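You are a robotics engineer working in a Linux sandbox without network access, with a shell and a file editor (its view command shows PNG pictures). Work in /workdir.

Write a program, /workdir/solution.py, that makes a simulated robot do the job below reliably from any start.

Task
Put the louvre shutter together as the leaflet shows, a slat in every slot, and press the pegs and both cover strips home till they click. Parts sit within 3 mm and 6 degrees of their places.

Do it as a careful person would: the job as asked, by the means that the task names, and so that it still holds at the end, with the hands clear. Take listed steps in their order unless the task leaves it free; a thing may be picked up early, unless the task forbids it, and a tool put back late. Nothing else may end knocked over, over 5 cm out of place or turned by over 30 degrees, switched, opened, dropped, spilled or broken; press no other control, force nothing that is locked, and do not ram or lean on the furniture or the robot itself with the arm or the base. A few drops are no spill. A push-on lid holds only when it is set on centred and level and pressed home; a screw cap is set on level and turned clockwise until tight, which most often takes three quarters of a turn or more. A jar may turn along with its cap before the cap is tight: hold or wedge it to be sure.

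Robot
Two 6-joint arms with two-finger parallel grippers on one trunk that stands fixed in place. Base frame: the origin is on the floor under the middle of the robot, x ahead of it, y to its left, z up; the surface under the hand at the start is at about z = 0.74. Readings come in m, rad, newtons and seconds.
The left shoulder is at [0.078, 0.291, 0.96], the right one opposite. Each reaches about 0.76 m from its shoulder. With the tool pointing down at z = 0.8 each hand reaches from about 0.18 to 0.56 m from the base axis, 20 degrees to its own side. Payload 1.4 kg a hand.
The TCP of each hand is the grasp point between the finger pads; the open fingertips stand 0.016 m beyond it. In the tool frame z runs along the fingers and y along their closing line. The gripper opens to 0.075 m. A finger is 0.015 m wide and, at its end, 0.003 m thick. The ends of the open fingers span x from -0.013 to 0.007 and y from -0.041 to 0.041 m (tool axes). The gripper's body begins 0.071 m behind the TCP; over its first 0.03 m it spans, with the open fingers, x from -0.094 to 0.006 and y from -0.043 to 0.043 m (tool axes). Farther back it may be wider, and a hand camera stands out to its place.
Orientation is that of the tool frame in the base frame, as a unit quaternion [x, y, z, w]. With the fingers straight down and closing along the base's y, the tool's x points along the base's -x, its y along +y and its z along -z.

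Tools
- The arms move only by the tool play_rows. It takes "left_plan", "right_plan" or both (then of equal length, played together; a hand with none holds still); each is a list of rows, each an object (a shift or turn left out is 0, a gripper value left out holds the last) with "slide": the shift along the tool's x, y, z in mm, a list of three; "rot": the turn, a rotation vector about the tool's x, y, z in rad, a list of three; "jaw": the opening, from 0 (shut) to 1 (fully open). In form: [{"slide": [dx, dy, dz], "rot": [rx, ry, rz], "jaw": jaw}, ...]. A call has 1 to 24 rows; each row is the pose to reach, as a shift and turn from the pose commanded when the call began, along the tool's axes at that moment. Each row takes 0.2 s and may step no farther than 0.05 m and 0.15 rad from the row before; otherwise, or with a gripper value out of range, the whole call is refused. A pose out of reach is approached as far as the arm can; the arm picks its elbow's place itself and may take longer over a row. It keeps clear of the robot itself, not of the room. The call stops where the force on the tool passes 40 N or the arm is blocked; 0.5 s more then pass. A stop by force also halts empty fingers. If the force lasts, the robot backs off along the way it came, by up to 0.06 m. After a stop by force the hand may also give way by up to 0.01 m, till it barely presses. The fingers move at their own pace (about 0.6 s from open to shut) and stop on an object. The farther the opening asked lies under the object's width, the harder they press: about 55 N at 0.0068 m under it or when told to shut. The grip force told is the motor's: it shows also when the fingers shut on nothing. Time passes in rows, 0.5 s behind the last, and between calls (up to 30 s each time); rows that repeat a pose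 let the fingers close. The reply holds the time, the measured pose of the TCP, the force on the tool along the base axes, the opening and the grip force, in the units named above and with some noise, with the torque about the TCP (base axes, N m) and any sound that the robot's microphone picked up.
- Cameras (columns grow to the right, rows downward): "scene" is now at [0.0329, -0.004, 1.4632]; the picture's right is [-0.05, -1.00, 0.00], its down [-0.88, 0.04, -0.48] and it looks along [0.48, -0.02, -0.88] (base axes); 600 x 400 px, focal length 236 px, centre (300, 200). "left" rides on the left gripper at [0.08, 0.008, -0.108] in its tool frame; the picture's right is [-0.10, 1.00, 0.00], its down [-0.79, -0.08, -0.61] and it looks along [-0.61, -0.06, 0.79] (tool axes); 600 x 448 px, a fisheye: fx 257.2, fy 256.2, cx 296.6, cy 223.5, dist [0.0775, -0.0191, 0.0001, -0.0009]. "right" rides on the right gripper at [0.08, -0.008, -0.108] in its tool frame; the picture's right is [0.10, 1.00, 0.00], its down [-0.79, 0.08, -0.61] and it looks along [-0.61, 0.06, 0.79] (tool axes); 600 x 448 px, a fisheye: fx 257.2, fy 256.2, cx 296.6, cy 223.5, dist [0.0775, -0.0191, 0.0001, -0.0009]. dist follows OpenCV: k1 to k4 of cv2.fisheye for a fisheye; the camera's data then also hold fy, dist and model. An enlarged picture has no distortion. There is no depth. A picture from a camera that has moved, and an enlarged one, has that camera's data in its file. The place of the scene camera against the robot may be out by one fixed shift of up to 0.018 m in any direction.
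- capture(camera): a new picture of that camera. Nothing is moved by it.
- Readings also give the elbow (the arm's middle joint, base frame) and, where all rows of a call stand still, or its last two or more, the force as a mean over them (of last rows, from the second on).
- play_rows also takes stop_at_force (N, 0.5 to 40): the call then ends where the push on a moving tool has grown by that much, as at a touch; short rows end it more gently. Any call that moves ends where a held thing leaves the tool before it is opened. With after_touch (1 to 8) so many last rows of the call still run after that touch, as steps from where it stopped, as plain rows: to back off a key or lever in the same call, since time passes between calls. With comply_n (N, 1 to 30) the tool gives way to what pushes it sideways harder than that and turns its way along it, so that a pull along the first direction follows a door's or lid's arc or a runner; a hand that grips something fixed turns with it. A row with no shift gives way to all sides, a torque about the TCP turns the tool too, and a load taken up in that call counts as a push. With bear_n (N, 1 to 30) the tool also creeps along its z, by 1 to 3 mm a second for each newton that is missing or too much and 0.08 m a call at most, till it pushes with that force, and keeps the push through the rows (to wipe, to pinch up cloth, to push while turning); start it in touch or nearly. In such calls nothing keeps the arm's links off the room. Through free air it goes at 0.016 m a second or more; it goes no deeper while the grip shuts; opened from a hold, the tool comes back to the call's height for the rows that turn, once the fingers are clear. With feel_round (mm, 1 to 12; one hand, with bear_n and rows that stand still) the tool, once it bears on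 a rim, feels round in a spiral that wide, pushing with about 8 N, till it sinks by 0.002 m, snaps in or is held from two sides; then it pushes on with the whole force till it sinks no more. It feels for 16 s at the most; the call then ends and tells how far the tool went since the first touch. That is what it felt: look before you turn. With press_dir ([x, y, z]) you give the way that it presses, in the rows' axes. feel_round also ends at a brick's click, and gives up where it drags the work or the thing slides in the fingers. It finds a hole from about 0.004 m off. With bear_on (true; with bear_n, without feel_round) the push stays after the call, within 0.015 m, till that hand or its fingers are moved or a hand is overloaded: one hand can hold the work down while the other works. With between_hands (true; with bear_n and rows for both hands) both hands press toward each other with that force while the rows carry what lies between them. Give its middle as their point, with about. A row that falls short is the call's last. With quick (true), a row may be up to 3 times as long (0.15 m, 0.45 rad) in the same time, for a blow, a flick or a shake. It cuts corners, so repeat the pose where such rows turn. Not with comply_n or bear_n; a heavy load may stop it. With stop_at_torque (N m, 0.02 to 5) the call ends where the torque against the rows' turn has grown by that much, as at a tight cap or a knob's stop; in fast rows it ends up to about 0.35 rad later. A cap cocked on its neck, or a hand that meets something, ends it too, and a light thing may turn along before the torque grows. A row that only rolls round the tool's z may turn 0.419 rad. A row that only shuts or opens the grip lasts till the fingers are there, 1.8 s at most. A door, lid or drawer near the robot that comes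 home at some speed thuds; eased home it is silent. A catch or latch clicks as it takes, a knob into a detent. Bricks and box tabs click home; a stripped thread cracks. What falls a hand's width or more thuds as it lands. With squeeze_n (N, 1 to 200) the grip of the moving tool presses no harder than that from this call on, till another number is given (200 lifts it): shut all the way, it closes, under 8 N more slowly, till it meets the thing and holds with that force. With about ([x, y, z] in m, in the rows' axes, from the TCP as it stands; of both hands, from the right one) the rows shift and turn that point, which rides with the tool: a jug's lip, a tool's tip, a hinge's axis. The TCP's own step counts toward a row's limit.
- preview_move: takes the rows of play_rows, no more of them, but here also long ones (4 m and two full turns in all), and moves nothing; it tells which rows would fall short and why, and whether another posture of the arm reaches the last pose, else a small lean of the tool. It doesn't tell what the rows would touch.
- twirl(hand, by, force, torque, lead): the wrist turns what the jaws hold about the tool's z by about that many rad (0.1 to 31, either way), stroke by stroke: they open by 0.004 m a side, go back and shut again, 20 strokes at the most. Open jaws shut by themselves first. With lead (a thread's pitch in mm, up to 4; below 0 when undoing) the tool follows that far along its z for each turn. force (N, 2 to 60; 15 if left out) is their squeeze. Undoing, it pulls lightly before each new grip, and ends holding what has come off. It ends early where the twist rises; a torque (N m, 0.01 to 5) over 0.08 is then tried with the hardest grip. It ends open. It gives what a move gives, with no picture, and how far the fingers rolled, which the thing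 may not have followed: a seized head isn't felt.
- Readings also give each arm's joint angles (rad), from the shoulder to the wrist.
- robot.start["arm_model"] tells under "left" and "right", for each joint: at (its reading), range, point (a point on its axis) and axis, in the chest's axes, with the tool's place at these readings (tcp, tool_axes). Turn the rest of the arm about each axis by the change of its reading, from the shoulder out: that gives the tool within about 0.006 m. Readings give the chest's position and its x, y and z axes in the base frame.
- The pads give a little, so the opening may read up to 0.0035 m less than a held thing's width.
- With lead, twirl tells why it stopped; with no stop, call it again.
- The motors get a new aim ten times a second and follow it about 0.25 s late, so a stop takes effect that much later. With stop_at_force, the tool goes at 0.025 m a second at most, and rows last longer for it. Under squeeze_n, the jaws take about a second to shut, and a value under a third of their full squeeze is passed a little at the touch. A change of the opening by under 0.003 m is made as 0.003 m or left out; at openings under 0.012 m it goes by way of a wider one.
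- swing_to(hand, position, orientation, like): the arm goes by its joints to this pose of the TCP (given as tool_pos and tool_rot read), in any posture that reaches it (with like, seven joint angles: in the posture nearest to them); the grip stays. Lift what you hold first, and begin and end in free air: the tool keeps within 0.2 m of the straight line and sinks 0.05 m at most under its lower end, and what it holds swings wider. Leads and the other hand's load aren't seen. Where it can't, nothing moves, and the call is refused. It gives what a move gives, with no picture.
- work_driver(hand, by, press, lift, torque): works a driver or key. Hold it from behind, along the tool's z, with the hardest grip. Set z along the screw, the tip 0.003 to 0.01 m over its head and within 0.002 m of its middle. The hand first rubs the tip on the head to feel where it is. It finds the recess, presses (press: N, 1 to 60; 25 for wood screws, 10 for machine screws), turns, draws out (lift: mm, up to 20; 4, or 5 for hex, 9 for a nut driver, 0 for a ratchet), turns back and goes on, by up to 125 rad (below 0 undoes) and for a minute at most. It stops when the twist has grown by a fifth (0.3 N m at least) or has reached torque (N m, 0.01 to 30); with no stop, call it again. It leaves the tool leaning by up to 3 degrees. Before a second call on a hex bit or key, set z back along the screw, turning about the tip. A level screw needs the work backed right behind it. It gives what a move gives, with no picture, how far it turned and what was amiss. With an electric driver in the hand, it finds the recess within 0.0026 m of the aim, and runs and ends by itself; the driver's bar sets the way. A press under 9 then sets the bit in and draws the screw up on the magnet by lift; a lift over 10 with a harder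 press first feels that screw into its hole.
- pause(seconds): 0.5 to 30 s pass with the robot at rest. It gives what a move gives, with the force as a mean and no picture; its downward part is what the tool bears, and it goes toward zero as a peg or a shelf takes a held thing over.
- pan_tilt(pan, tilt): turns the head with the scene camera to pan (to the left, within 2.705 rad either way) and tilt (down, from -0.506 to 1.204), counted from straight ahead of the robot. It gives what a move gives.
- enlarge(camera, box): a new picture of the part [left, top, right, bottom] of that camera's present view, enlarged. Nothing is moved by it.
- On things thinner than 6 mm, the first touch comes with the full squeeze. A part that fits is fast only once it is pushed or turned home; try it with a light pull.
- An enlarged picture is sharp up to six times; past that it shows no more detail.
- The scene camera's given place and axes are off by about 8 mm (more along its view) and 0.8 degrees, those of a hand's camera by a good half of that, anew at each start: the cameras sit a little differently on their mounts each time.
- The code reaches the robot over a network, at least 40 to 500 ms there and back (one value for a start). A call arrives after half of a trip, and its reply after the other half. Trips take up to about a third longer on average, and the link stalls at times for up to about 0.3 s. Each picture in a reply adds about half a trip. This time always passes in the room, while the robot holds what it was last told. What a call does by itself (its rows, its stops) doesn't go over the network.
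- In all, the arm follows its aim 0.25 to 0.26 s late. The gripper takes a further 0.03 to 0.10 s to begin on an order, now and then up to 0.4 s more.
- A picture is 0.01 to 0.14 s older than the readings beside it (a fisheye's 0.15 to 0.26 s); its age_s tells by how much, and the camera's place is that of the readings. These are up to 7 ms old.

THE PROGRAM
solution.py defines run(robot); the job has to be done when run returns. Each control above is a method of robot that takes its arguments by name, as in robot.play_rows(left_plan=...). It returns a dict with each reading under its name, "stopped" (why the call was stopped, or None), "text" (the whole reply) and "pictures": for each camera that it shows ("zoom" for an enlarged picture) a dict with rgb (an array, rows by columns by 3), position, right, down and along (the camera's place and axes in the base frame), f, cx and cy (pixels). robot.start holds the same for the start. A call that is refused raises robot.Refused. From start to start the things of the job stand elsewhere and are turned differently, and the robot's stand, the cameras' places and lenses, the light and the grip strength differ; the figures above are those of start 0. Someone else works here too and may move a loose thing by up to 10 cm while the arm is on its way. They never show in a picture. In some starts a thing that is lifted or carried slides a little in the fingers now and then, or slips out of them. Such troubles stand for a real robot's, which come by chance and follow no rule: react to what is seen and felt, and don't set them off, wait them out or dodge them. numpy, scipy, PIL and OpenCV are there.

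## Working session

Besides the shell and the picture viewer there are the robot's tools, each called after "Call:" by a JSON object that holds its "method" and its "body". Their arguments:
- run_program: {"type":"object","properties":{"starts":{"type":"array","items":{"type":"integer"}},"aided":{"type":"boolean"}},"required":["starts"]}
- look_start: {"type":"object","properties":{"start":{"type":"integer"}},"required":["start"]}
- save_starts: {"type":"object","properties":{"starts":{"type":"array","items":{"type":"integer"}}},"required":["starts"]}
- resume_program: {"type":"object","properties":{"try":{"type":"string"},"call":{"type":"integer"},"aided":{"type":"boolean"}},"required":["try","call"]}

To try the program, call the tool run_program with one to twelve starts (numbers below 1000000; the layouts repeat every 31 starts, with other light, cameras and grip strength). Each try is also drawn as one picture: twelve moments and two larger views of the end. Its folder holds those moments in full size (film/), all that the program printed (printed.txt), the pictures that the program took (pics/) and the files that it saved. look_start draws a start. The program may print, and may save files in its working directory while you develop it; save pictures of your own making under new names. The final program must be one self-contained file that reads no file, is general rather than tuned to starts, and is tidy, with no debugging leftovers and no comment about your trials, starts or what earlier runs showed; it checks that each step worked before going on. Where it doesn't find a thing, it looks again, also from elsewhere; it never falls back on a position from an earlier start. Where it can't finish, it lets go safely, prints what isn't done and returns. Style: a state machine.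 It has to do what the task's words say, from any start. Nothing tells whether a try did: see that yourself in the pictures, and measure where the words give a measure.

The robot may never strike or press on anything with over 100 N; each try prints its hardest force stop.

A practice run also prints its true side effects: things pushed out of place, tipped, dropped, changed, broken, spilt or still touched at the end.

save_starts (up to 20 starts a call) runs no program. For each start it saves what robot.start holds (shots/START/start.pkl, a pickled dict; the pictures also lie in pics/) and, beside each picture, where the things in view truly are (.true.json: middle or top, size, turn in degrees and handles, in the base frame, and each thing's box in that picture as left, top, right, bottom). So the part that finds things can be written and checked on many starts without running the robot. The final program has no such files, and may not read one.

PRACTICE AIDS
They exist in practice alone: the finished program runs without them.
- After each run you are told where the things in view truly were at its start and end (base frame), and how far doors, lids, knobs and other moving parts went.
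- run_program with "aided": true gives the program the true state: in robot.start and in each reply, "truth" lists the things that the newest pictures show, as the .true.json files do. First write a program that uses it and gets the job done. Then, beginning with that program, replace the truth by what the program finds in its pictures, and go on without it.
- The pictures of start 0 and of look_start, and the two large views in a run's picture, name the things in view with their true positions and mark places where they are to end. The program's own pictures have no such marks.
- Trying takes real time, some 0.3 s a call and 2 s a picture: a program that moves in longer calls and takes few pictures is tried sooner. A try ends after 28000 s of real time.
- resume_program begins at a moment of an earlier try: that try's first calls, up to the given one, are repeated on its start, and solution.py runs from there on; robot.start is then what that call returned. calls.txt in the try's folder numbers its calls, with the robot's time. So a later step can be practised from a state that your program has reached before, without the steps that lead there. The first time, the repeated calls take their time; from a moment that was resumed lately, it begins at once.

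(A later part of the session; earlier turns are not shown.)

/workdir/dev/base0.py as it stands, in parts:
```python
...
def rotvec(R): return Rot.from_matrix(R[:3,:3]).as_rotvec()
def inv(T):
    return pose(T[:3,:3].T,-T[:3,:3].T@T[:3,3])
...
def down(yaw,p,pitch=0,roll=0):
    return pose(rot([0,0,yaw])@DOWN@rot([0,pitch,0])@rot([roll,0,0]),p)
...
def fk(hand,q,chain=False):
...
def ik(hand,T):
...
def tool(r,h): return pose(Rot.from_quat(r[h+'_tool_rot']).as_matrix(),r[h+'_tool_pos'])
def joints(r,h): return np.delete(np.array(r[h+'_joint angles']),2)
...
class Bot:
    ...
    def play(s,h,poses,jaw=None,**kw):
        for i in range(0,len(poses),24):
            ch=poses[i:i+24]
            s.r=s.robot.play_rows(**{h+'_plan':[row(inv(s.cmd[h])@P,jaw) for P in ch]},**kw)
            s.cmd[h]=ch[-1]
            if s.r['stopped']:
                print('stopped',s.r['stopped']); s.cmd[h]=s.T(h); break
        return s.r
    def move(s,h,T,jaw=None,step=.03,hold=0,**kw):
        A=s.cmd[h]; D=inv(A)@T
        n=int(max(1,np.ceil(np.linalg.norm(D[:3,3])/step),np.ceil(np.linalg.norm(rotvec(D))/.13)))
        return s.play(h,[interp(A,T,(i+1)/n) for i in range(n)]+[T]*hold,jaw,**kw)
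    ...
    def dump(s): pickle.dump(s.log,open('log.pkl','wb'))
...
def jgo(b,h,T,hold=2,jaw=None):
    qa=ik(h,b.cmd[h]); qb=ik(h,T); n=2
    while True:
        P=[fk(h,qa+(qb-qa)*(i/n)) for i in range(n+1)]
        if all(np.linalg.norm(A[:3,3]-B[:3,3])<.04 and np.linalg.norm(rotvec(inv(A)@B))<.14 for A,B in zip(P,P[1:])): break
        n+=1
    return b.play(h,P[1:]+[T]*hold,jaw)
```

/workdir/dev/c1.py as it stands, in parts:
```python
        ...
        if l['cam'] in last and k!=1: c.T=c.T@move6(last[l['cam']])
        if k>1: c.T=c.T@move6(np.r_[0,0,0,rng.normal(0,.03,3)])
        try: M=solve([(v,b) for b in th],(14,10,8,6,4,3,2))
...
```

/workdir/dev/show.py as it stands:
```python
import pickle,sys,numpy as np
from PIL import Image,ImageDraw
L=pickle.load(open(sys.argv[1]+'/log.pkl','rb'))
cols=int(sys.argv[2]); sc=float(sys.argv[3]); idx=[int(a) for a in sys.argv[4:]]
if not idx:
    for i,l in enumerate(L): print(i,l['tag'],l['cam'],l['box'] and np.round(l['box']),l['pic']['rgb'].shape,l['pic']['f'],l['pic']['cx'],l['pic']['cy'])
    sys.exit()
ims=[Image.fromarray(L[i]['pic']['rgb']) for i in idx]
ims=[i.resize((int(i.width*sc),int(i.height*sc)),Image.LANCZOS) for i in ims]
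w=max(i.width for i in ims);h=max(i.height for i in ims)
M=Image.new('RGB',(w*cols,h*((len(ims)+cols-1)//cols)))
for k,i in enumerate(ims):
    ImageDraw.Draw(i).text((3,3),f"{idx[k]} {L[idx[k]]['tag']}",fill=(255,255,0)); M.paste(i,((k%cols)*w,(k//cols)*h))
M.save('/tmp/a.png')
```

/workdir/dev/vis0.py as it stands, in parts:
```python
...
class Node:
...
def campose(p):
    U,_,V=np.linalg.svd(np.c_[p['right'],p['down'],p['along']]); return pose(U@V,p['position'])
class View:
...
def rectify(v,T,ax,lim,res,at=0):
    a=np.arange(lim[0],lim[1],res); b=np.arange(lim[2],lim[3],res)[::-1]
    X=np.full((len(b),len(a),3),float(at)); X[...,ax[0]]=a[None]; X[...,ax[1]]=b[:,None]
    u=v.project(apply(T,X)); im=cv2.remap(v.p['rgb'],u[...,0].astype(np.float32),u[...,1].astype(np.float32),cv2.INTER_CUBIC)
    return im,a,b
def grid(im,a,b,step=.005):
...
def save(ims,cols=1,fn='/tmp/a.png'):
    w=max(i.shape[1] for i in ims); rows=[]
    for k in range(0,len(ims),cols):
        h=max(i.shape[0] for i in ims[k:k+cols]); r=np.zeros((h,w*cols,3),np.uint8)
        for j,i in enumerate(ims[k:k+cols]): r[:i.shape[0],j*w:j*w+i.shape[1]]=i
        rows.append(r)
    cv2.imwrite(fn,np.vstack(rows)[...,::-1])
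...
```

```bash
cd /workdir; sed -i 's/if k>1: c.T=c.T@move6(np.r_\[0,0,0,rng.normal(0,.03,3)\])/if k>1: Tt=tool(l["r"],l["cam"]); c.T=pose(rot([.045,.055,0])@Tt[:3,:3],Tt[:3,3]+[0,.011,0]+rng.normal(0,.004,3)*(k>2))@inv(Tt)@c.prior/; s/range(8 if l\[.tag.\]==.cal. else 1)/range(5 if l["tag"]=="cal" and l["cam"]=="left" else 2)/' dev/c1.py; python3 dev/c1.py > /dev/null; python3 dev/c2.py | head -25
```

```text
left offs+cam 25 rms [2.3 3.1 1.9 6.4 6.3 2.5] max [ 4.4  8.9  5.8 16.3 12.9 24.8]
[[-28.1  41.4 -29.9  59.8 -14.  -26. ]
 [ -0.2   2.6  -6.7  -6.3  -0.6   0.7]]
left +grav 25 rms [1.9 2.2 0.9 5.2 4.2 3.5] max [ 3.6  8.1  4.4 11.2 16.3 17.9]
[[-28.9  56.8 -57.   62.  -13.7 -26.5]
 [ -0.1   1.8  -5.6  -6.   -1.5   0.1]
 [  0.   -1.7   4.5  13.1  -6.1   0.2]]
left +sign 25 rms [2.  2.1 0.7 6.  5.4 4. ] max [ 3.9  8.   4.3 11.8 18.1 16.2]
[[-29.1  56.3 -54.   61.3 -13.4 -26.6]
 [ -0.2   1.9  -5.8  -5.9  -1.4   0.2]
 [  0.   -1.7   4.3   9.6  -1.2   0.1]
 [  0.    1.5  -1.5   1.8  -2.8   5.3]]
left +base 25 rms [0.7 0.6 0.4 1.1 2.1 2. ] max [ 5.3  7.   6.6  4.4 21.3 17.9]
[[-13.5   3.8  -3.6  60.8 -26.4  -6.4]
 [ -0.6  -0.6  -4.9  -9.2   1.3   1.7]
 [  0.    0.5   2.    3.2   0.2   0.1]
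 [ -0.    0.1  -0.1   3.7   2.3   3.4]
 [ 25.5   4.9  -5.6   3.7 -13.2  -4.9]]
left +scale 25 rms [0.7 0.5 0.4 1.1 1.8 1.9] max [ 5.7  6.9  7.1  2.6 20.1 14.9]
[[-11.9   5.3  -7.2  62.4 -26.9  -6.1]
 [ -0.5  -0.2  -5.5  -9.2   1.2   1.5]
 [  0.    0.6   1.8   0.7   0.2  -0. ]
 [  0.    0.2  -0.3   3.6   2.3  -2. ]
 [ 25.1   6.   -6.4   4.4 -13.4  -4.9]
 [ -5.8  -3.2  -1.8  -3.8   0.1  -1.3]]
```

```bash
cd /workdir; python3 dev/show.py runs/007_start0 4 0.75 2 4 6 8 3 5 7 9 56 62 57 63
cat > dev/e3.py <<'EOF'
def jac(h,q):
    T=fk(h,q); J=[]
    for j in range(6):
        d=np.zeros(6); d[j]=1e-6; U=fk(h,q+d); J.append(np.r_[U[:3,3]-T[:3,3],rotvec(U@inv(T))]/1e-6)
    return np.array(J).T
def run(robot):
    b=Bot(robot); rng=np.random.default_rng(1); rec=[]
    def note(tag,h):
        rec.append(dict(tag=tag,h=h,q=joints(b.r,h),qc=ik(h,b.cmd[h]),T=b.T(h),cmd=b.cmd[h],F=np.r_[b.r[h+'_force'],b.r[h+'_ft_torque']],t=b.r['time']))
        pickle.dump(rec,open('rec.pkl','wb'))
    jgo(b,'left',down(0,[.27,.30,.98]))
    h='right'
    for T in (down(0,[.39,-.17,.80]),down(.9,[.39,-.2,.80],.2,.3)):
        U=T.copy(); U[2,3]=.87; jgo(b,h,U,jaw=0); jgo(b,h,T)
        for z in (.775,.765,.76,.755,.75,.745,.74,.735,.73,.72,.735,.745,.755,.765,.78):
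            P=T.copy(); P[2,3]=z; b.move(h,P,step=.005,hold=3); note('press',h)
            print(z,np.round(b.T(h)[:3,3],4),np.round((joints(b.r,h)-ik(h,P))*1000),b.r[h+'_force'],b.r[h+'_ft_torque'])
        jgo(b,h,U)
    for T in (down(0,[.39,-.12,.86]),down(1.2,[.42,-.05,.86],.3,.3)):
        qd=ik(h,T)
        for trial in range(6):
            jgo(b,h,fk(h,qd+rng.choice([-1,1],6)*.04)); 
            amp=np.array([.012,.025,.025,.025,.015,.015]); n=(8,12,20)[trial%3]
            b.play(h,[fk(h,qd+amp*(1-i/n)*(-1)**(i//2)) for i in range(n)]+[T,T]); note('dither',h)
            print('dither',n,np.round((b.T(h)[:3,3]-T[:3,3])*1000,1),np.round((joints(b.r,h)-qd)*1000))
        # joint staircase
        jgo(b,h,fk(h,qd-.04)); jgo(b,h,T)
        for d in list(range(2,12,2))+list(range(8,-26,-3)):
            b.play(h,[fk(h,qd+d*.001)]*2); note('stair',h)
            print('stair',d,np.round((ik(h,b.T(h))-qd)*1000,1))
EOF
cat dev/base0.py dev/e3.py > solution.py
```

```text
(no output)
```

View /tmp/a.png

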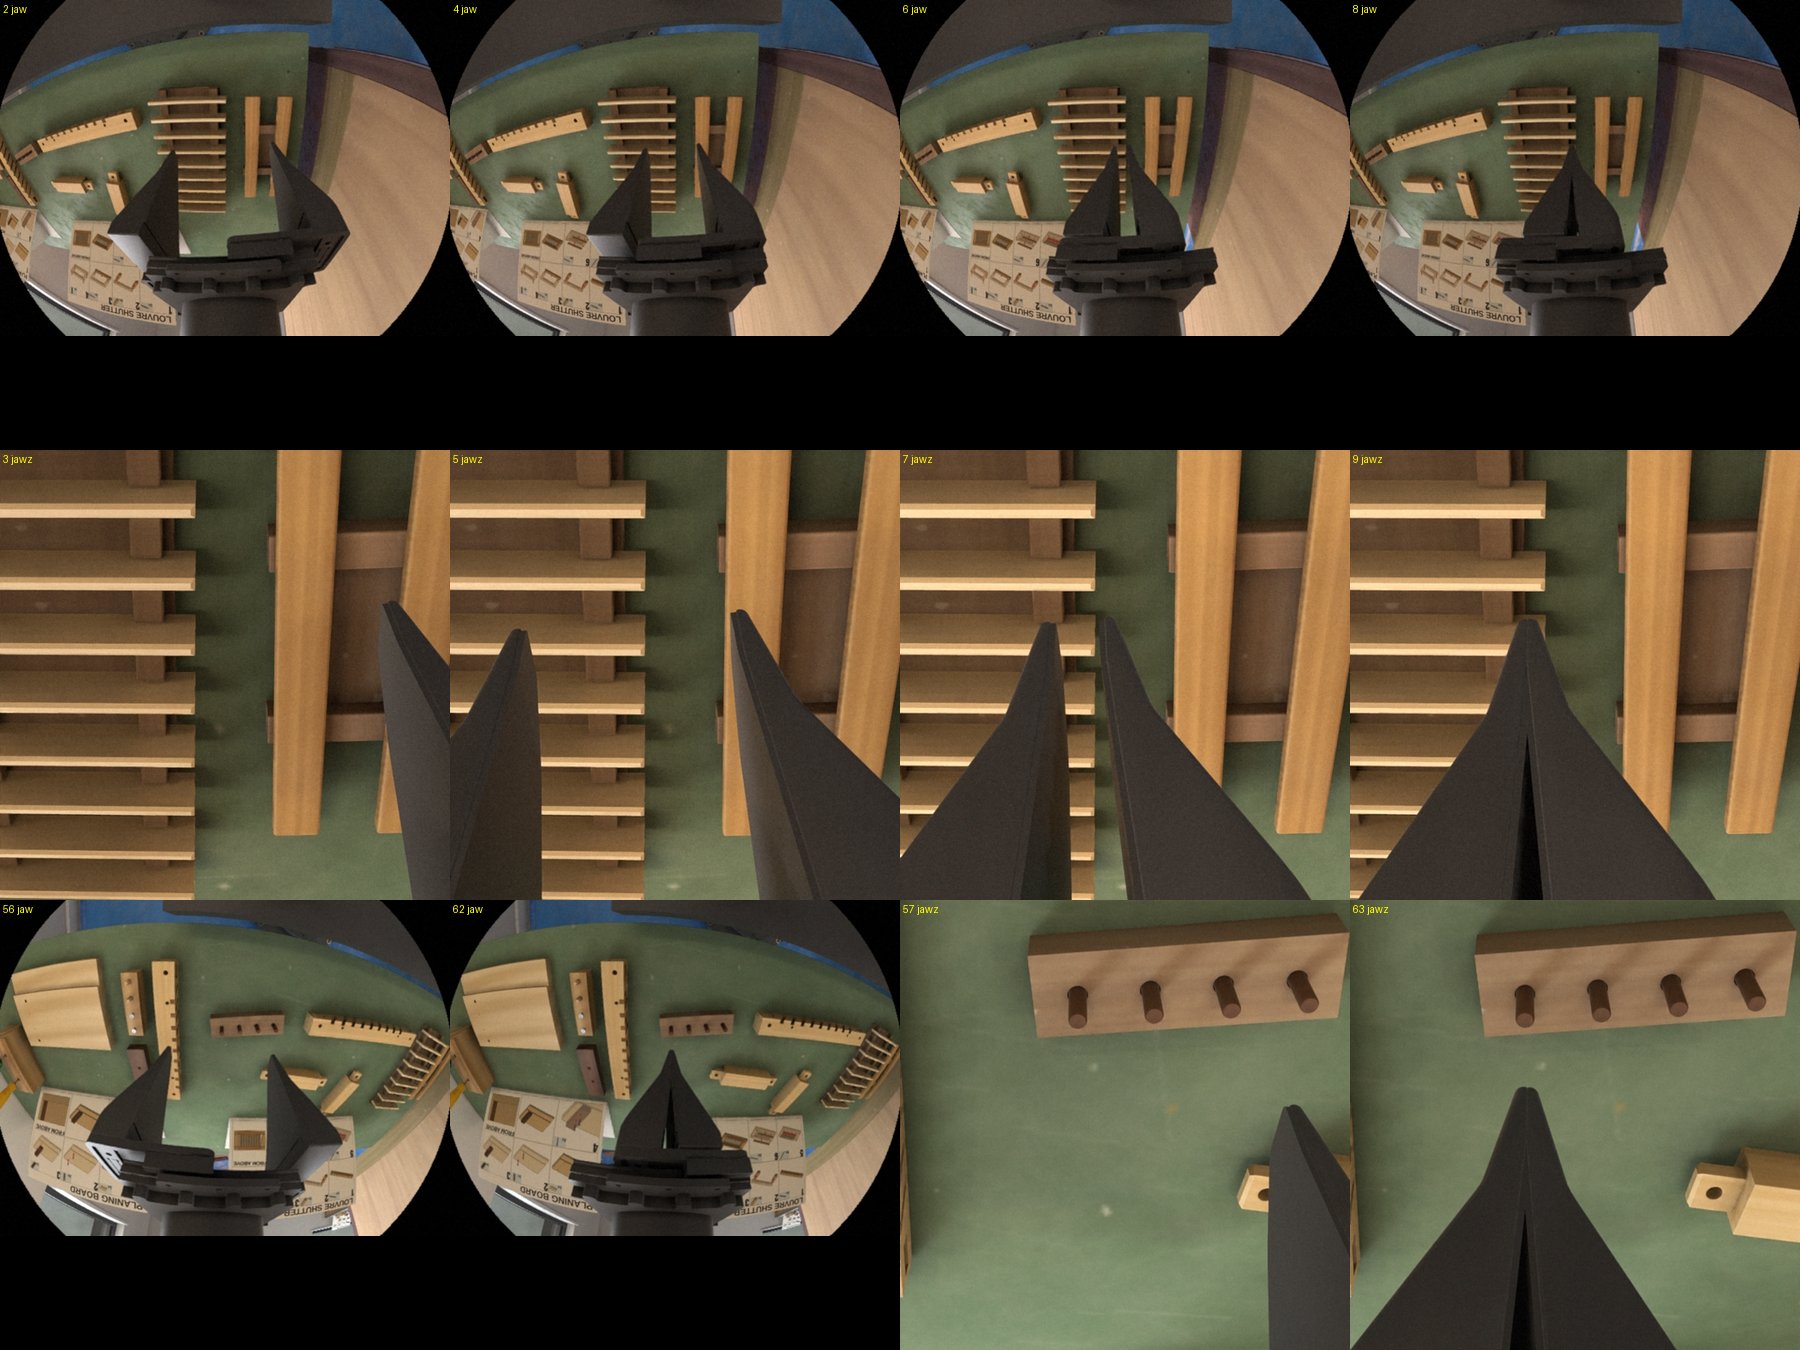

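Call:
{"method": "run_program", "body": {"starts": [0], "aided": true}}

```text
start 0: the program crashed; ended at 88 s after 47 calls; force stops 0; side effects: none; picture: runs/008_start0/film.png
truly, at the start (base frame, m): slotted stile middle [0.308, -0.033, 0.756], turned -86.0 degrees; slotted stile middle [0.387, -0.454, 0.756], turned 1.0 degrees; tenoned rail middle [0.458, -0.167, 0.756], turned -4.0 degrees; tenoned rail middle [0.508, -0.011, 0.756], turned 78.0 degrees; louvre slat middle [0.274, 0.231, 0.768], turned -5.0 degrees; louvre slat middle [0.307, 0.228, 0.768], turned -5.0 degrees; louvre slat middle [0.34, 0.225, 0.768], turned -5.0 degrees; louvre slat middle [0.373, 0.223, 0.768], turned -5.0 degrees; louvre slat middle [0.406, 0.22, 0.768], turned -5.0 degrees; louvre slat middle [0.439, 0.217, 0.768], turned -5.0 degrees; louvre slat middle [0.472, 0.214, 0.768], turned -5.0 degrees; louvre slat middle [0.505, 0.211, 0.768], turned -5.0 degrees; louvre slat middle [0.537, 0.209, 0.768], turned -5.0 degrees; walnut peg middle [0.33, -0.258, 0.765], turned 100.0 degrees; walnut peg middle [0.335, -0.29, 0.765], turned 100.0 degrees; walnut peg middle [0.341, -0.321, 0.765], turned 100.0 degrees
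truly, at the end (base frame, m): slotted stile middle [0.308, -0.033, 0.756], turned -86.0 degrees; slotted stile middle [0.387, -0.454, 0.756], turned 1.0 degrees; tenoned rail middle [0.458, -0.167, 0.756], turned -4.0 degrees; tenoned rail middle [0.508, -0.011, 0.756], turned 78.0 degrees; louvre slat middle [0.274, 0.231, 0.768], turned -5.0 degrees; louvre slat middle [0.307, 0.228, 0.768], turned -5.0 degrees; louvre slat middle [0.34, 0.225, 0.768], turned -5.0 degrees; louvre slat middle [0.373, 0.223, 0.768], turned -5.0 degrees; louvre slat middle [0.406, 0.22, 0.768], turned -5.0 degrees; louvre slat middle [0.439, 0.217, 0.768], turned -5.0 degrees; louvre slat middle [0.472, 0.214, 0.768], turned -5.0 degrees; louvre slat middle [0.505, 0.211, 0.768], turned -5.0 degrees; louvre slat middle [0.537, 0.209, 0.768], turned -5.0 degrees; walnut peg middle [0.33, -0.258, 0.765], turned 100.0 degrees; walnut peg middle [0.335, -0.29, 0.765], turned 100.0 degrees; walnut peg middle [0.341, -0.321, 0.765], turned 100.0 degrees
0.3901 -0.1997  0.7666] [-2. -6.  1.  2. -6.  1.] [-0.4, 0.4, 0.6] [-0.02, 0.04, 0.0]
0.76 [ 0.3901 -0.1997  0.7619] [-2. -5. -1.  6. -6.  1.] [-0.8, 0.0, 1.2] [0.03, -0.02, -0.01]
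0.755 [ 0.3902 -0.1993  0.7574] [-2. -7. -2.  7. -6.  1.] [-0.5, -0.4, 1.8] [0.02, -0.01, -0.06]
0.75 [ 0.3905 -0.199   0.7571] [ -0. -18.  -3.  18.  -6.   1.] [-0.3, 0.5, 3.5] [0.06, 0.05, -0.03]
0.745 [ 0.3908 -0.1993  0.7567] [  1. -27.  -9.  35.   1.   3.] [-1.3, 1.2, 5.4] [0.06, 0.01, 0.01]
0.74 [ 0.3909 -0.1997  0.7564] [  5. -38.  -9.  49.  12.   1.] [-2.0, 0.5, 8.6] [0.05, -0.06, 0.0]
0.735 [ 0.3909 -0.1995  0.7561] [  8. -46. -13.  66.  19.   3.] [-3.4, 2.6, 9.9] [0.08, -0.02, 0.0]
0.73 [ 0.3909 -0.1993  0.7557] [  8. -58. -12.  79.  20.   1.] [-2.4, 2.4, 14.0] [0.09, -0.02, 0.0]
0.72 [ 0.3909 -0.1991  0.7553] [ 17. -75. -18. 112.  36.   3.] [-4.9, 3.3, 18.2] [0.15, -0.02, 0.01]
0.735 [ 0.3909 -0.1991  0.7561] [ 17. -37. -21.  75.  36.   1.] [-1.6, 3.7, 10.4] [0.07, -0.05, -0.01]
0.745 [ 0.3911 -0.1995  0.7568] [ 10. -17. -16.  44.  24.   1.] [-0.4, 3.2, 5.8] [0.01, 0.01, 0.02]
0.755 [ 0.391  -0.1998  0.7573] [  5.   4. -12.  16.  15.   1.] [1.0, 1.4, 1.8] [-0.05, 0.01, -0.01]
0.765 [ 0.3902 -0.2001  0.7629] [ 5. 11. -4. -0. 10.  0.] [0.7, -0.2, -0.4] [0.0, -0.02, -0.01]
0.78 [ 0.3892 -0.2017  0.777 ] [ 3.  9.  2. -5. 10.  0.] [-0.1, 0.0, 0.4] [0.0, -0.03, -0.01]
dither 8 [ 0.9 -0.5  1.6] [-2. -5.  2. -2.  2. -4.]
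dither 12 [-0.6 -0.6 -0.7] [ 0.  2.  0.  1.  0. -2.]
dither 20 [ 0.6 -0.6 -0.9] [-2.  0.  0. -4. -2.  0.]
dither 8 [ 0.1 -1.2 -0.5] [-4.  0.  2. -1. -2. -4.]
Traceback (most recent call last):
  File "solution.py", line 113, in run
    b.play(h,[fk(h,qd+amp*(1-i/n)*(-1)**(i//2)) for i in range(n)]+[T,T]); note('dither',h)
    ~~~~~~^^^^^^^^^^^^^^^^^^^^^^^^^^^^^^^^^^^^^^^^^^^^^^^^^^^^^^^^^^^^^^^
  File "solution.py", line 54, in play
    s.r=s.robot.play_rows(**{h+'_plan':[row(inv(s.cmd[h])@P,jaw) for P in ch]},**kw)
        ~~~~~~~~~~~~~~~~~^^^^^^^^^^^^^^^^^^^^^^^^^^^^^^^^^^^^^^^^^^^^^^^^^^^^^^^^^^^
Refused: row 1 steps farther than a row can; nothing moved
```

```bash
cd /workdir; head -17 runs/008_start0/printed.txt; cat >> dev/base0.py <<'EOF'
def jac(h,q):
    T=fk(h,q); J=[]
    for j in range(6):
        d=np.zeros(6); d[j]=1e-6; U=fk(h,q+d); J.append(np.r_[U[:3,3]-T[:3,3],rotvec(U@inv(T))]/1e-6)
    return np.array(J).T
EOF
cat > dev/s1.py <<'EOF'
exec(open('dev/base0.py').read())
R=pickle.load(open('runs/008_start0/rec.pkl','rb'))
R=[r for r in R if r['tag']=='press']
tau=np.array([jac('right',r['q']).T@r['F'] for r in R]); e=np.array([r['q']-r['qc'] for r in R])
for j in range(6):
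    k=np.polyfit(e[:,j],tau[:,j],1); print(j,k,np.std(tau[:,j]-np.polyval(k,e[:,j])),np.ptp(e[:,j]))
EOF
python3 dev/s1.py
```

```text
0.775 [ 0.3908 -0.1701  0.7777] [-2. -6. -2.  7.  0.  2.] [-0.4, -0.9, 0.2] [-0.01, -0.01, 0.02]
0.765 [ 0.3915 -0.1702  0.7681] [-2. -7. -2.  6.  0.  2.] [0.7, 0.2, -0.4] [-0.01, 0.02, 0.02]
0.76 [ 0.3913 -0.1703  0.7622] [-2. -5. -4.  5.  0.  2.] [0.1, -0.1, -0.5] [-0.02, 0.03, 0.0]
0.755 [ 0.3921 -0.1702  0.7576] [-3. -6. -3.  4.  0.  2.] [1.1, 0.4, 0.7] [0.0, 0.03, -0.01]
0.75 [ 0.3913 -0.1702  0.7554] [ -2. -13.  -2.  11.   0.   2.] [-0.9, -0.7, 2.8] [0.0, 0.02, 0.02]
0.745 [ 0.3914 -0.1703  0.7551] [ -2. -25.  -4.  25.   0.   2.] [-0.6, -0.9, 5.5] [-0.04, -0.02, -0.02]
0.74 [ 0.3912 -0.17    0.7546] [ -2. -34. -10.  42.   0.   2.] [-1.5, -0.2, 6.5] [-0.02, 0.02, -0.01]
0.735 [ 0.3911 -0.1697  0.7544] [  0. -47. -12.  56.   0.   2.] [-0.2, -0.7, 9.4] [-0.03, 0.02, 0.01]
0.73 [ 0.3911 -0.1696  0.7541] [  0. -58. -13.  71.   0.   2.] [-1.9, -2.0, 13.8] [-0.04, 0.07, -0.01]
0.72 [ 0.3912 -0.1694  0.7538] [  0. -80. -18.  99.   0.   2.] [-1.9, -1.3, 19.1] [-0.03, 0.05, 0.02]
0.735 [ 0.3912 -0.1699  0.7545] [ -2. -43. -16.  61.  -2.   0.] [-1.4, -0.3, 10.9] [-0.04, 0.07, -0.01]
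0.745 [ 0.391  -0.1696  0.755 ] [ -2. -20. -11.  32.  -2.   0.] [1.6, 0.7, 6.3] [-0.03, 0.05, 0.0]
0.755 [ 0.3912 -0.1694  0.7557] [-2.  1. -6.  4. -2.  0.] [1.4, 0.8, 2.5] [-0.01, 0.05, -0.01]
0.765 [ 0.3881 -0.1709  0.7614] [-2.  9.  5. -7. -2.  0.] [-0.8, -0.6, -0.6] [0.0, -0.01, -0.01]
0.78 [ 0.3874 -0.1716  0.7759] [-3.  7. 10. -8. -2.  0.] [0.6, -0.5, -0.6] [0.02, -0.02, -0.02]
0.775 [ 0.3907 -0.1989  0.7773] [-0. -6. -3.  6. -6.  3.] [-0.5, 0.5, 0.7] [0.0, 0.0, -0.05]
0.765 [ 0.3901 -0.1997  0.7666] [-2. -6.  1.  2. -6.  1.] [-0.4, 0.4, 0.6] [-0.02, 0.04, 0.0]
0 [86.0437  0.0604] 0.24491799862350838 0.019463861474110555
1 [66.2313 -0.2099] 0.5062628118135382 0.09109022916470488
2 [76.6013 -0.0703] 0.3226292067689919 0.0303247499869701
3 [12.9399 -0.0479] 0.22808043058205346 0.11999721773396632
4 [8.8878 0.0177] 0.12851718891742311 0.04200000000000004
5 [-4.2286  0.0051] 0.03607045712243643 0.002999999999999947
```

```bash
cd /workdir; cat > dev/e3.py <<'EOF'
def run(robot):
    b=Bot(robot); rng=np.random.default_rng(1)
    jgo(b,'left',down(0,[.27,.30,.98]))
    h='right'
    Q=lambda: ik(h,b.T(h))
    for T in (down(0,[.39,-.15,.84]),down(1.2,[.44,-.05,.85],.3,.3)):
        qd=ik(h,T)
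        jgo(b,h,fk(h,qd-.04)); jgo(b,h,T)
        for d in list(range(2,10,2))+list(range(4,-26,-3)):
            b.play(h,[fk(h,qd+d*.001)]*2)
            print('stair',d,np.round((Q()-qd)*1000,1))
        f=np.array([.003,.007,.007,.005,.004,.003])
        for trial in range(3):
            jgo(b,h,fk(h,qd+rng.choice([-1,1],6)*.04)); q0=Q(); jgo(b,h,T); qc=qd.copy(); last=np.sign(qd-q0)
            for it in range(6):
                e=qd-Q(); print('servo',it,np.round(e*1000,1),np.round((b.T(h)[:3,3]-T[:3,3])*1000,1),np.round((qc-qd)*1000))
                go=abs(e)>.0008; s=np.sign(e)
                qc=qc+go*(e+(s!=last)*s*f*1.4); last=np.where(go,s,last)
                b.play(h,[fk(h,qc)]*2)
    print(b.r['text'])
EOF
cat dev/base0.py dev/e3.py > solution.py
```

```text
(no output)
```

Call:
{"method": "run_program", "body": {"starts": [0], "aided": true}}

```text
start 0: the program crashed; ended at 79 s after 67 calls; force stops 0; side effects: none; picture: runs/009_start0/film.png
truly, at the start (base frame, m): slotted stile middle [0.308, -0.033, 0.756], turned -86.0 degrees; slotted stile middle [0.387, -0.454, 0.756], turned 1.0 degrees; tenoned rail middle [0.458, -0.167, 0.756], turned -4.0 degrees; tenoned rail middle [0.508, -0.011, 0.756], turned 78.0 degrees; louvre slat middle [0.274, 0.231, 0.768], turned -5.0 degrees; louvre slat middle [0.307, 0.228, 0.768], turned -5.0 degrees; louvre slat middle [0.34, 0.225, 0.768], turned -5.0 degrees; louvre slat middle [0.373, 0.223, 0.768], turned -5.0 degrees; louvre slat middle [0.406, 0.22, 0.768], turned -5.0 degrees; louvre slat middle [0.439, 0.217, 0.768], turned -5.0 degrees; louvre slat middle [0.472, 0.214, 0.768], turned -5.0 degrees; louvre slat middle [0.505, 0.211, 0.768], turned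 -5.0 degrees; louvre slat middle [0.537, 0.209, 0.768], turned -5.0 degrees; walnut peg middle [0.33, -0.258, 0.765], turned 100.0 degrees; walnut peg middle [0.335, -0.29, 0.765], turned 100.0 degrees; walnut peg middle [0.341, -0.321, 0.765], turned 100.0 degrees
truly, at the end (base frame, m): slotted stile middle [0.308, -0.033, 0.756], turned -86.0 degrees; slotted stile middle [0.387, -0.454, 0.756], turned 1.0 degrees; tenoned rail middle [0.458, -0.167, 0.756], turned -4.0 degrees; tenoned rail middle [0.508, -0.011, 0.756], turned 78.0 degrees; louvre slat middle [0.274, 0.231, 0.768], turned -5.0 degrees; louvre slat middle [0.307, 0.228, 0.768], turned -5.0 degrees; louvre slat middle [0.34, 0.225, 0.768], turned -5.0 degrees; louvre slat middle [0.373, 0.223, 0.768], turned -5.0 degrees; louvre slat middle [0.406, 0.22, 0.768], turned -5.0 degrees; louvre slat middle [0.439, 0.217, 0.768], turned -5.0 degrees; louvre slat middle [0.472, 0.214, 0.768], turned -5.0 degrees; louvre slat middle [0.505, 0.211, 0.768], turned -5.0 degrees; louvre slat middle [0.537, 0.209, 0.768], turned -5.0 degrees; walnut peg middle [0.33, -0.258, 0.765], turned 100.0 degrees; walnut peg middle [0.335, -0.29, 0.765], turned 100.0 degrees; walnut peg middle [0.341, -0.321, 0.765], turned 100.0 degrees
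o 3 [-1.2  7.5 -2.8  7.9 -0.8 -3.2] [1.6 1.1 1.7] [  2. -10.  -5.  -8.   4.  -3.]
servo 4 [ 2.1  3.9 -0.9 -1.9 -2.6  0.1] [ 0.2 -1.2  1.2] [-4.  7. -8.  7.  4. -6.]
servo 5 [-1.8 -2.2  0.2  2.   0.   2.2] [ 0.   0.6 -0.8] [ 3. 11. -9. -2. -4. -6.]
servo 0 [  1.7 -11.1  11.3  -0.7  -6.3  -8.3] [ 2.8 -0.3 -1.7] [0. 0. 0. 0. 0. 0.]
servo 1 [-0.  -2.2  1.5 -5.   2.2  0. ] [-1.   0.  -0.2] [  2. -11.  11.   0.  -6.  -8.]
servo 2 [-2.4  6.7 -9.1  7.2 -4.1  3.6] [-0.6 -0.2  0.2] [  2. -13.  13. -12.   2.  -8.]
servo 3 [ 2.6  2.9  4.3 -4.9  5.6  0.6] [0.6 0.2 2.1] [-5.  3. -6.  2. -8. -1.]
servo 4 [-0.6  1.1 -7.1 10.5  0.4  1.4] [ 0.1  0.3 -1.4] [  2.   6.   8. -10.   3.  -1.]
servo 5 [-0.9  0.9 -0.5 -2.9 -1.1  1.1] [-0.8 -0.2  0.3] [ 2.  7. -9.  8.  3.  1.]
stair 2 [ -1.1 -13.6  29.7 -11.5  -3.6   1.2]
stair 4 [ -1.8 -15.5  34.7 -13.2  -5.7   0.6]
stair 6 [ 2.7 -1.9 17.8  4.1  1.9  7.3]
stair 8 [ 4.7 -6.8 44.7 -9.   2.9  7.2]
stair 4 [ 1.5 -2.1  5.3  6.   1.6  6.7]
stair 1 [ 0.4 -0.8  2.2  3.6  2.5  6.5]
stair -2 [ -1.9  -7.5  23.4 -12.4  -1.4   4.8]
stair -5 [ -4.4 -10.8  17.2 -14.7  -1.7   1.1]
stair -8 [ -6.5 -17.8  23.3 -25.3  -4.   -0.6]
stair -11 [-10.4 -17.2   0.8 -16.2  -8.1  -6.1]
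stair -14 [-10.8 -15.5 -16.1  -7.3  -9.3  -4.9]
stair -17 [-12.3 -13.2  -9.9 -16.4  -9.2  -6.6]
stair -20 [-17.6 -19.1 -12.9 -18.8 -13.7 -13.1]
stair -23 [-21.7 -20.  -15.9 -22.4 -20.6 -20.7]
servo 0 [ -0.3  -3.9  17.7 -17.9  -6.4  -9.5] [-0.2 -0.8  3.2] [0. 0. 0. 0. 0. 0.]
servo 1 [  0.3   5.2 -21.3  12.8  -0.9  -0.9] [-0.7 -1.  -2.5] [  0. -14.  27. -18.  -6.  -9.]
servo 2 [  0.1   4.9 -13.1   8.1   0.9   3. ] [-0.3 -0.3 -0.9] [  0.   1.  -4.   2.  -7. -10.]
servo 3 [ 0.5  1.9 12.7 -4.6 -0.5  2.5] [1.6 1.  3.5] [  0.   6. -17.  10.  -1.  -3.]
servo 4 [  0.5 -17.9  17.9 -15.8   1.1  -3. ] [-1.3 -1.2 -3.4] [ 0.  8.  6. -2. -1. -1.]
servo 5 [  0.2  10.1 -23.7  17.3   0.2   2.2] [ 0.  -0.2 -1.2] [  0. -20.  24. -17.   0.  -8.]
Traceback (most recent call last):
  File "solution.py", line 108, in run
    jgo(b,h,fk(h,qd+rng.choice([-1,1],6)*.04)); q0=Q(); jgo(b,h,T); qc=qd.copy(); last=np.sign(qd-q0)
                                                                                               ~~^~~
TypeError: unsupported operand type(s) for -: 'float' and 'NoneType'
```

```bash
cd /workdir; head -42 runs/009_start0/printed.txt
```

```text
stair 2 [-4.7  3.   0.5  2.1 -2.2 -2.7]
stair 4 [-3.3  2.1  5.  -1.5 -2.2 -1.3]
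stair 6 [-0.6  3.3  3.4  3.3 -1.9 -0.6]
stair 8 [3.8 4.6 8.2 6.6 5.1 3.9]
stair 4 [2.8 5.3 7.4 6.6 5.1 2.9]
stair 1 [0.6 4.6 3.  3.9 1.8 0.6]
stair -2 [-0.6  6.5 -1.3  0.   2.2  1.4]
stair -5 [-3.6 -0.5 -1.9 -6.5 -0.8 -1.6]
stair -8 [-6.1 -0.3 -4.8 -4.5 -2.6 -4.1]
stair -11 [ -8.4  -6.5  -3.2 -12.2  -6.5  -6.3]
stair -14 [-12.5  -9.9 -11.  -13.1 -10.4  -8.3]
stair -17 [-13.1 -11.8 -18.3 -14.7 -10.6 -12.9]
stair -20 [-16.  -13.1 -15.6 -17.9  -9.9 -13.8]
stair -23 [-23.2 -21.  -17.7 -24.2 -19.  -16.6]
servo 0 [ 4.1 -8.1 -7.9 -0.4  2.2  0.1] [-3.  -2.4 -4.2] [0. 0. 0. 0. 0. 0.]
servo 1 [ 1.9 -1.4  3.2  1.6  3.  -0.1] [1.3 0.3 0.1] [ 4. -8. -8.  0.  2.  0.]
servo 2 [-3.3  5.  -3.8 -3.8 -1.1  2.7] [-1.9  0.2  1.1] [  6. -10.   5.   9.   5.   0.]
servo 3 [-2.5  2.  -1.3  3.  -1.5 -2.5] [0.2 0.9 0.3] [-1.  5. -8. -2. -2.  3.]
servo 4 [ 2.6 -2.4  4.9 -3.6  2.6  2.6] [ 0.7 -0.4  0.3] [ -4.   7. -10.   8.  -3.  -4.]
servo 5 [ 0.4 -1.5 -0.5  4.7  1.1  2.4] [ 0.7  0.2 -0.8] [ 3. -5.  5. -3.  5.  3.]
servo 0 [-5.  -7.   4.5  3.9 -7.1 -1. ] [ 1.2  1.2 -1.8] [0. 0. 0. 0. 0. 0.]
servo 1 [-0.1 -3.4  1.4 -5.1 -1.5  3.9] [-1.  -0.8 -0.7] [-5. -7.  5.  4. -7. -5.]
servo 2 [ 2.6  0.1 -1.3 -0.2  7.1 -1.4] [-0.5  0.1 -0.1] [ -5. -10.   6.  -8.  -9.   3.]
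servo 3 [-1.2  7.5 -2.8  7.9 -0.8 -3.2] [1.6 1.1 1.7] [  2. -10.  -5.  -8.   4.  -3.]
servo 4 [ 2.1  3.9 -0.9 -1.9 -2.6  0.1] [ 0.2 -1.2  1.2] [-4.  7. -8.  7.  4. -6.]
servo 5 [-1.8 -2.2  0.2  2.   0.   2.2] [ 0.   0.6 -0.8] [ 3. 11. -9. -2. -4. -6.]
servo 0 [  1.7 -11.1  11.3  -0.7  -6.3  -8.3] [ 2.8 -0.3 -1.7] [0. 0. 0. 0. 0. 0.]
servo 1 [-0.  -2.2  1.5 -5.   2.2  0. ] [-1.   0.  -0.2] [  2. -11.  11.   0.  -6.  -8.]
servo 2 [-2.4  6.7 -9.1  7.2 -4.1  3.6] [-0.6 -0.2  0.2] [  2. -13.  13. -12.   2.  -8.]
servo 3 [ 2.6  2.9  4.3 -4.9  5.6  0.6] [0.6 0.2 2.1] [-5.  3. -6.  2. -8. -1.]
servo 4 [-0.6  1.1 -7.1 10.5  0.4  1.4] [ 0.1  0.3 -1.4] [  2.   6.   8. -10.   3.  -1.]
servo 5 [-0.9  0.9 -0.5 -2.9 -1.1  1.1] [-0.8 -0.2  0.3] [ 2.  7. -9.  8.  3.  1.]
stair 2 [ -1.1 -13.6  29.7 -11.5  -3.6   1.2]
stair 4 [ -1.8 -15.5  34.7 -13.2  -5.7   0.6]
stair 6 [ 2.7 -1.9 17.8  4.1  1.9  7.3]
stair 8 [ 4.7 -6.8 44.7 -9.   2.9  7.2]
stair 4 [ 1.5 -2.1  5.3  6.   1.6  6.7]
stair 1 [ 0.4 -0.8  2.2  3.6  2.5  6.5]
stair -2 [ -1.9  -7.5  23.4 -12.4  -1.4   4.8]
stair -5 [ -4.4 -10.8  17.2 -14.7  -1.7   1.1]
stair -8 [ -6.5 -17.8  23.3 -25.3  -4.   -0.6]
stair -11 [-10.4 -17.2   0.8 -16.2  -8.1  -6.1]
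```

```bash
cd /workdir; cat > dev/e3.py <<'EOF'
def run(robot):
    b=Bot(robot); rng=np.random.default_rng(1)
    jgo(b,'left',down(0,[.27,.30,.98]))
    h='right'
    Q=lambda: joints(b.r,h)
    for T in (down(0,[.39,-.2,.84]),):
        qd=ik(h,T)
        jgo(b,h,fk(h,qd-.04)); jgo(b,h,T)
        for d in [0,0,0]+list(range(2,10,2))+list(range(6,-22,-2)):
            b.play(h,[fk(h,qd+d*.001)]*2)
            print('stair',d,np.round((Q()-qd)*1000-d,1),np.round((b.T(h)[:3,3]-fk(h,Q())[:3,3])*1000,1))
        for trial in range(4):
            jgo(b,h,fk(h,qd+rng.choice([-1,1],6)*.04)); jgo(b,h,T); o=[]
            for it in range(7):
                e=T[:3,3]-b.T(h)[:3,3]; o.append(str(np.round(e*1000,1)))
                C=b.cmd[h].copy(); C[:3,3]+=e*(1,.7)[trial%2]
                b.play(h,[C]*2)
            print(' '.join(o))
    print(b.r['text'])
EOF
cat dev/base0.py dev/e3.py > solution.py
```

```text
(no output)
```

Call:
{"method": "run_program", "body": {"starts": [0], "aided": true}}

```text
start 0: the program ran to its end; ended at 68 s after 60 calls; force stops 0; side effects: none; picture: runs/010_start0/film.png
truly, at the start (base frame, m): slotted stile middle [0.308, -0.033, 0.756], turned -86.0 degrees; slotted stile middle [0.387, -0.454, 0.756], turned 1.0 degrees; tenoned rail middle [0.458, -0.167, 0.756], turned -4.0 degrees; tenoned rail middle [0.508, -0.011, 0.756], turned 78.0 degrees; louvre slat middle [0.274, 0.231, 0.768], turned -5.0 degrees; louvre slat middle [0.307, 0.228, 0.768], turned -5.0 degrees; louvre slat middle [0.34, 0.225, 0.768], turned -5.0 degrees; louvre slat middle [0.373, 0.223, 0.768], turned -5.0 degrees; louvre slat middle [0.406, 0.22, 0.768], turned -5.0 degrees; louvre slat middle [0.439, 0.217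, 0.768], turned -5.0 degrees; louvre slat middle [0.472, 0.214, 0.768], turned -5.0 degrees; louvre slat middle [0.505, 0.211, 0.768], turned -5.0 degrees; louvre slat middle [0.537, 0.209, 0.768], turned -5.0 degrees; walnut peg middle [0.33, -0.258, 0.765], turned 100.0 degrees; walnut peg middle [0.335, -0.29, 0.765], turned 100.0 degrees; walnut peg middle [0.341, -0.321, 0.765], turned 100.0 degrees
truly, at the end (base frame, m): slotted stile middle [0.308, -0.033, 0.756], turned -86.0 degrees; slotted stile middle [0.387, -0.454, 0.756], turned 1.0 degrees; tenoned rail middle [0.458, -0.167, 0.756], turned -4.0 degrees; tenoned rail middle [0.508, -0.011, 0.756], turned 78.0 degrees; louvre slat middle [0.274, 0.231, 0.768], turned -5.0 degrees; louvre slat middle [0.307, 0.228, 0.768], turned -5.0 degrees; louvre slat middle [0.34, 0.225, 0.768], turned -5.0 degrees; louvre slat middle [0.373, 0.223, 0.768], turned -5.0 degrees; louvre slat middle [0.406, 0.22, 0.768], turned -5.0 degrees; louvre slat middle [0.439, 0.217, 0.768], turned -5.0 degrees; louvre slat middle [0.472, 0.214, 0.768], turned -5.0 degrees; louvre slat middle [0.505, 0.211, 0.768], turned -5.0 degrees; louvre slat middle [0.537, 0.209, 0.768], turned -5.0 degrees; walnut peg middle [0.33, -0.258, 0.765], turned 100.0 degrees; walnut peg middle [0.335, -0.29, 0.765], turned 100.0 degrees; walnut peg middle [0.341, -0.321, 0.765], turned 100.0 degrees
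stair 0 [-3.3 -3.9 -5.  -4.7 -1.8 -4.3] [-0.2 -0.1 -0.1]
stair 0 [-3.3 -3.9 -5.  -4.7 -1.8 -4.3] [-0.3 -0.1 -0.1]
stair 0 [-3.3 -3.9 -5.  -4.7 -1.8 -4.3] [-0.3 -0.1 -0.1]
stair 2 [-3.3 -2.9  0.  -1.7 -5.8 -3.3] [ 0.1 -0.4  0. ]
stair 4 [-3.3 -4.9  0.  -3.7 -5.8 -5.3] [ 0.1 -0.4 -0.3]
stair 6 [-3.3 -6.9  1.  -5.7 -5.8 -5.3] [ 0.1  0.  -0.1]
stair 8 [-2.3 -1.9  3.  -1.7 -4.8 -5.3] [ 0.6 -0.2  0.3]
stair 6 [-2.3  0.1  1.  -1.7 -3.8 -3.3] [-0.6 -0.3 -0.3]
stair 4 [-0.3  2.1  3.   0.3 -1.8 -1.3] [ 0.1 -0.1 -0. ]
stair 2 [-1.3  2.1  0.   2.3  1.2 -1.3] [ 0.2 -0.2 -0.2]
stair 0 [ 0.7  4.1  2.   2.3  0.2 -1.3] [ 0.2 -0.2 -0. ]
stair -2 [ 2.7  6.1 -1.   6.3  2.2  0.7] [ 0.2  0.1 -0.1]
stair -4 [ 0.7  5.1  2.  -2.7  4.2  0.7] [-0.2  0.2  0.1]
stair -6 [ 2.7  5.1  3.  -0.7  2.2  1.7] [-0.1 -0.5  0.3]
stair -8 [ 1.7  7.1  1.   3.3  3.2 -0.3] [ 0.3 -0.3  0. ]
stair -10 [ 1.7  4.1  3.  -1.7  3.2  1.7] [0.3 0.  0. ]
stair -12 [0.7 6.1 2.  0.3 3.2 1.7] [ 0.1 -0.2  0.1]
stair -14 [0.7 8.1 2.  2.3 3.2 2.7] [-0.  -0.3  0.1]
stair -16 [ 2.7  8.1  4.  -0.7  7.2  4.7] [0.2 0.1 0. ]
stair -18 [ 2.7  7.1  3.  -0.7  9.2  4.7] [0.3 0.1 0.7]
stair -20 [ 1.7  9.1 -1.   1.3  6.2  4.7] [ 0.1 -0.3  0.3]
[3.8 0.2 2.3] [-3.8 -1.2 -3.5] [0.5 0.3 1.3] [0.7 0.5 1.2] [0.6 0.2 0.5] [0.6 0.2 0.5] [-1.1 -0.4 -1.2]
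[-1.9 -0.8  1.5] [-1.1  0.2 -0.2] [ 0.9  0.6 -0.3] [ 0.9  0.7 -0.3] [ 0.9  0.4 -0.4] [ 0.6  0.2 -0.5] [ 0.5  0.2 -0.5]
[-1.1  1.9  1.9] [0.7 0.6 0.7] [1.8 0.4 0.8] [ 0.5  0.2 -1.1] [-1.5 -0.4 -2.1] [-2.  -0.5 -1.8] [1.5 0.6 1.6]
[ 1.8  2.8 -0.9] [0.7 1.  0.1] [-1.3 -0.4 -0.5] [-1.6 -0.1 -0.7] [-0.3 -0.3  0.5] [-0.3 -0.3  0.5] [-0.2 -0.3  0.5]
time: 67.8
left_tool_pos: [0.2701, 0.2999, 0.9798]
left_tool_rot: [0.0, 1.0, 0.001, -0.001]
left_force: [-0.3, 0.4, -0.8]
left_ft_torque: [0.0, 0.0, 0.01]
left_grip_width: 0.075
left_grip_force: 0.0
left_joint angles: [0.002, -0.066, 0.0, 1.892, 1.319, 1.573, 0.0]
left_elbow: [0.0631, 0.2999, 1.2231]
right_tool_pos: [0.3902, -0.1997, 0.8395]
right_tool_rot: [0.001, 1.0, -0.002, 0.0]
right_force: [0.9, 0.4, 0.0]
right_ft_torque: [0.0, 0.02, -0.02]
right_grip_width: 0.075
right_grip_force: 0.0
right_joint angles: [0.264, 0.552, 0.0, 1.689, 0.902, 1.574, 0.265]
right_elbow: [0.2128, -0.2589, 1.185]
right joints allow a turn about the tool's z of: [1.745, -2.443]
chest position: [0.0, -0.0002, 0.9599]
chest axes: [[1.0, 0.0, 0.0], [0.0, 1.0, 0.0], [0.0, 0.0, 1.0]]
head pan, tilt: [-0.051, 1.068]
```

```bash
cd /workdir; head -12 runs/010_start0/printed.txt
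```

```text
stair 0 [-3.3 -3.9 -5.  -4.7 -1.8 -4.3] [-0.2 -0.1 -0.1]
stair 0 [-3.3 -3.9 -5.  -4.7 -1.8 -4.3] [-0.3 -0.1 -0.1]
stair 0 [-3.3 -3.9 -5.  -4.7 -1.8 -4.3] [-0.3 -0.1 -0.1]
stair 2 [-3.3 -2.9  0.  -1.7 -5.8 -3.3] [ 0.1 -0.4  0. ]
stair 4 [-3.3 -4.9  0.  -3.7 -5.8 -5.3] [ 0.1 -0.4 -0.3]
stair 6 [-3.3 -6.9  1.  -5.7 -5.8 -5.3] [ 0.1  0.  -0.1]
stair 8 [-2.3 -1.9  3.  -1.7 -4.8 -5.3] [ 0.6 -0.2  0.3]
stair 6 [-2.3  0.1  1.  -1.7 -3.8 -3.3] [-0.6 -0.3 -0.3]
stair 4 [-0.3  2.1  3.   0.3 -1.8 -1.3] [ 0.1 -0.1 -0. ]
stair 2 [-1.3  2.1  0.   2.3  1.2 -1.3] [ 0.2 -0.2 -0.2]
stair 0 [ 0.7  4.1  2.   2.3  0.2 -1.3] [ 0.2 -0.2 -0. ]
stair -2 [ 2.7  6.1 -1.   6.3  2.2  0.7] [ 0.2  0.1 -0.1]
```

```bash
cd /workdir; cat > dev/f1.py <<'EOF'
exec(open('dev/base0.py').read());exec(open('dev/vis0.py').read())
L=pickle.load(open('runs/007_start0/log.pkl','rb'))
ims=[]
def boost(im): return (255*(im/255.)**.55).astype(np.uint8)
# rectify on the plane x=const of the tool frame, for two openings: the front face must shift by 37.5 mm
for i in (56,62,2,8):
    l=L[i]; v=View(l['pic'],Node(inv(tool(l['r'],l['cam']))@campose(l['pic'])))
    im,a,b=rectify(v,np.eye(4),(1,2),(-.085,.085,-.085,.025),.0002,.005); ims.append(grid(boost(im),a,b,.01)); print(l['r'][l['cam']+'_grip_width'])
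save(ims,2)
EOF
python3 dev/f1.py
```

```text
0.075
0.0
0.075
0.0
```

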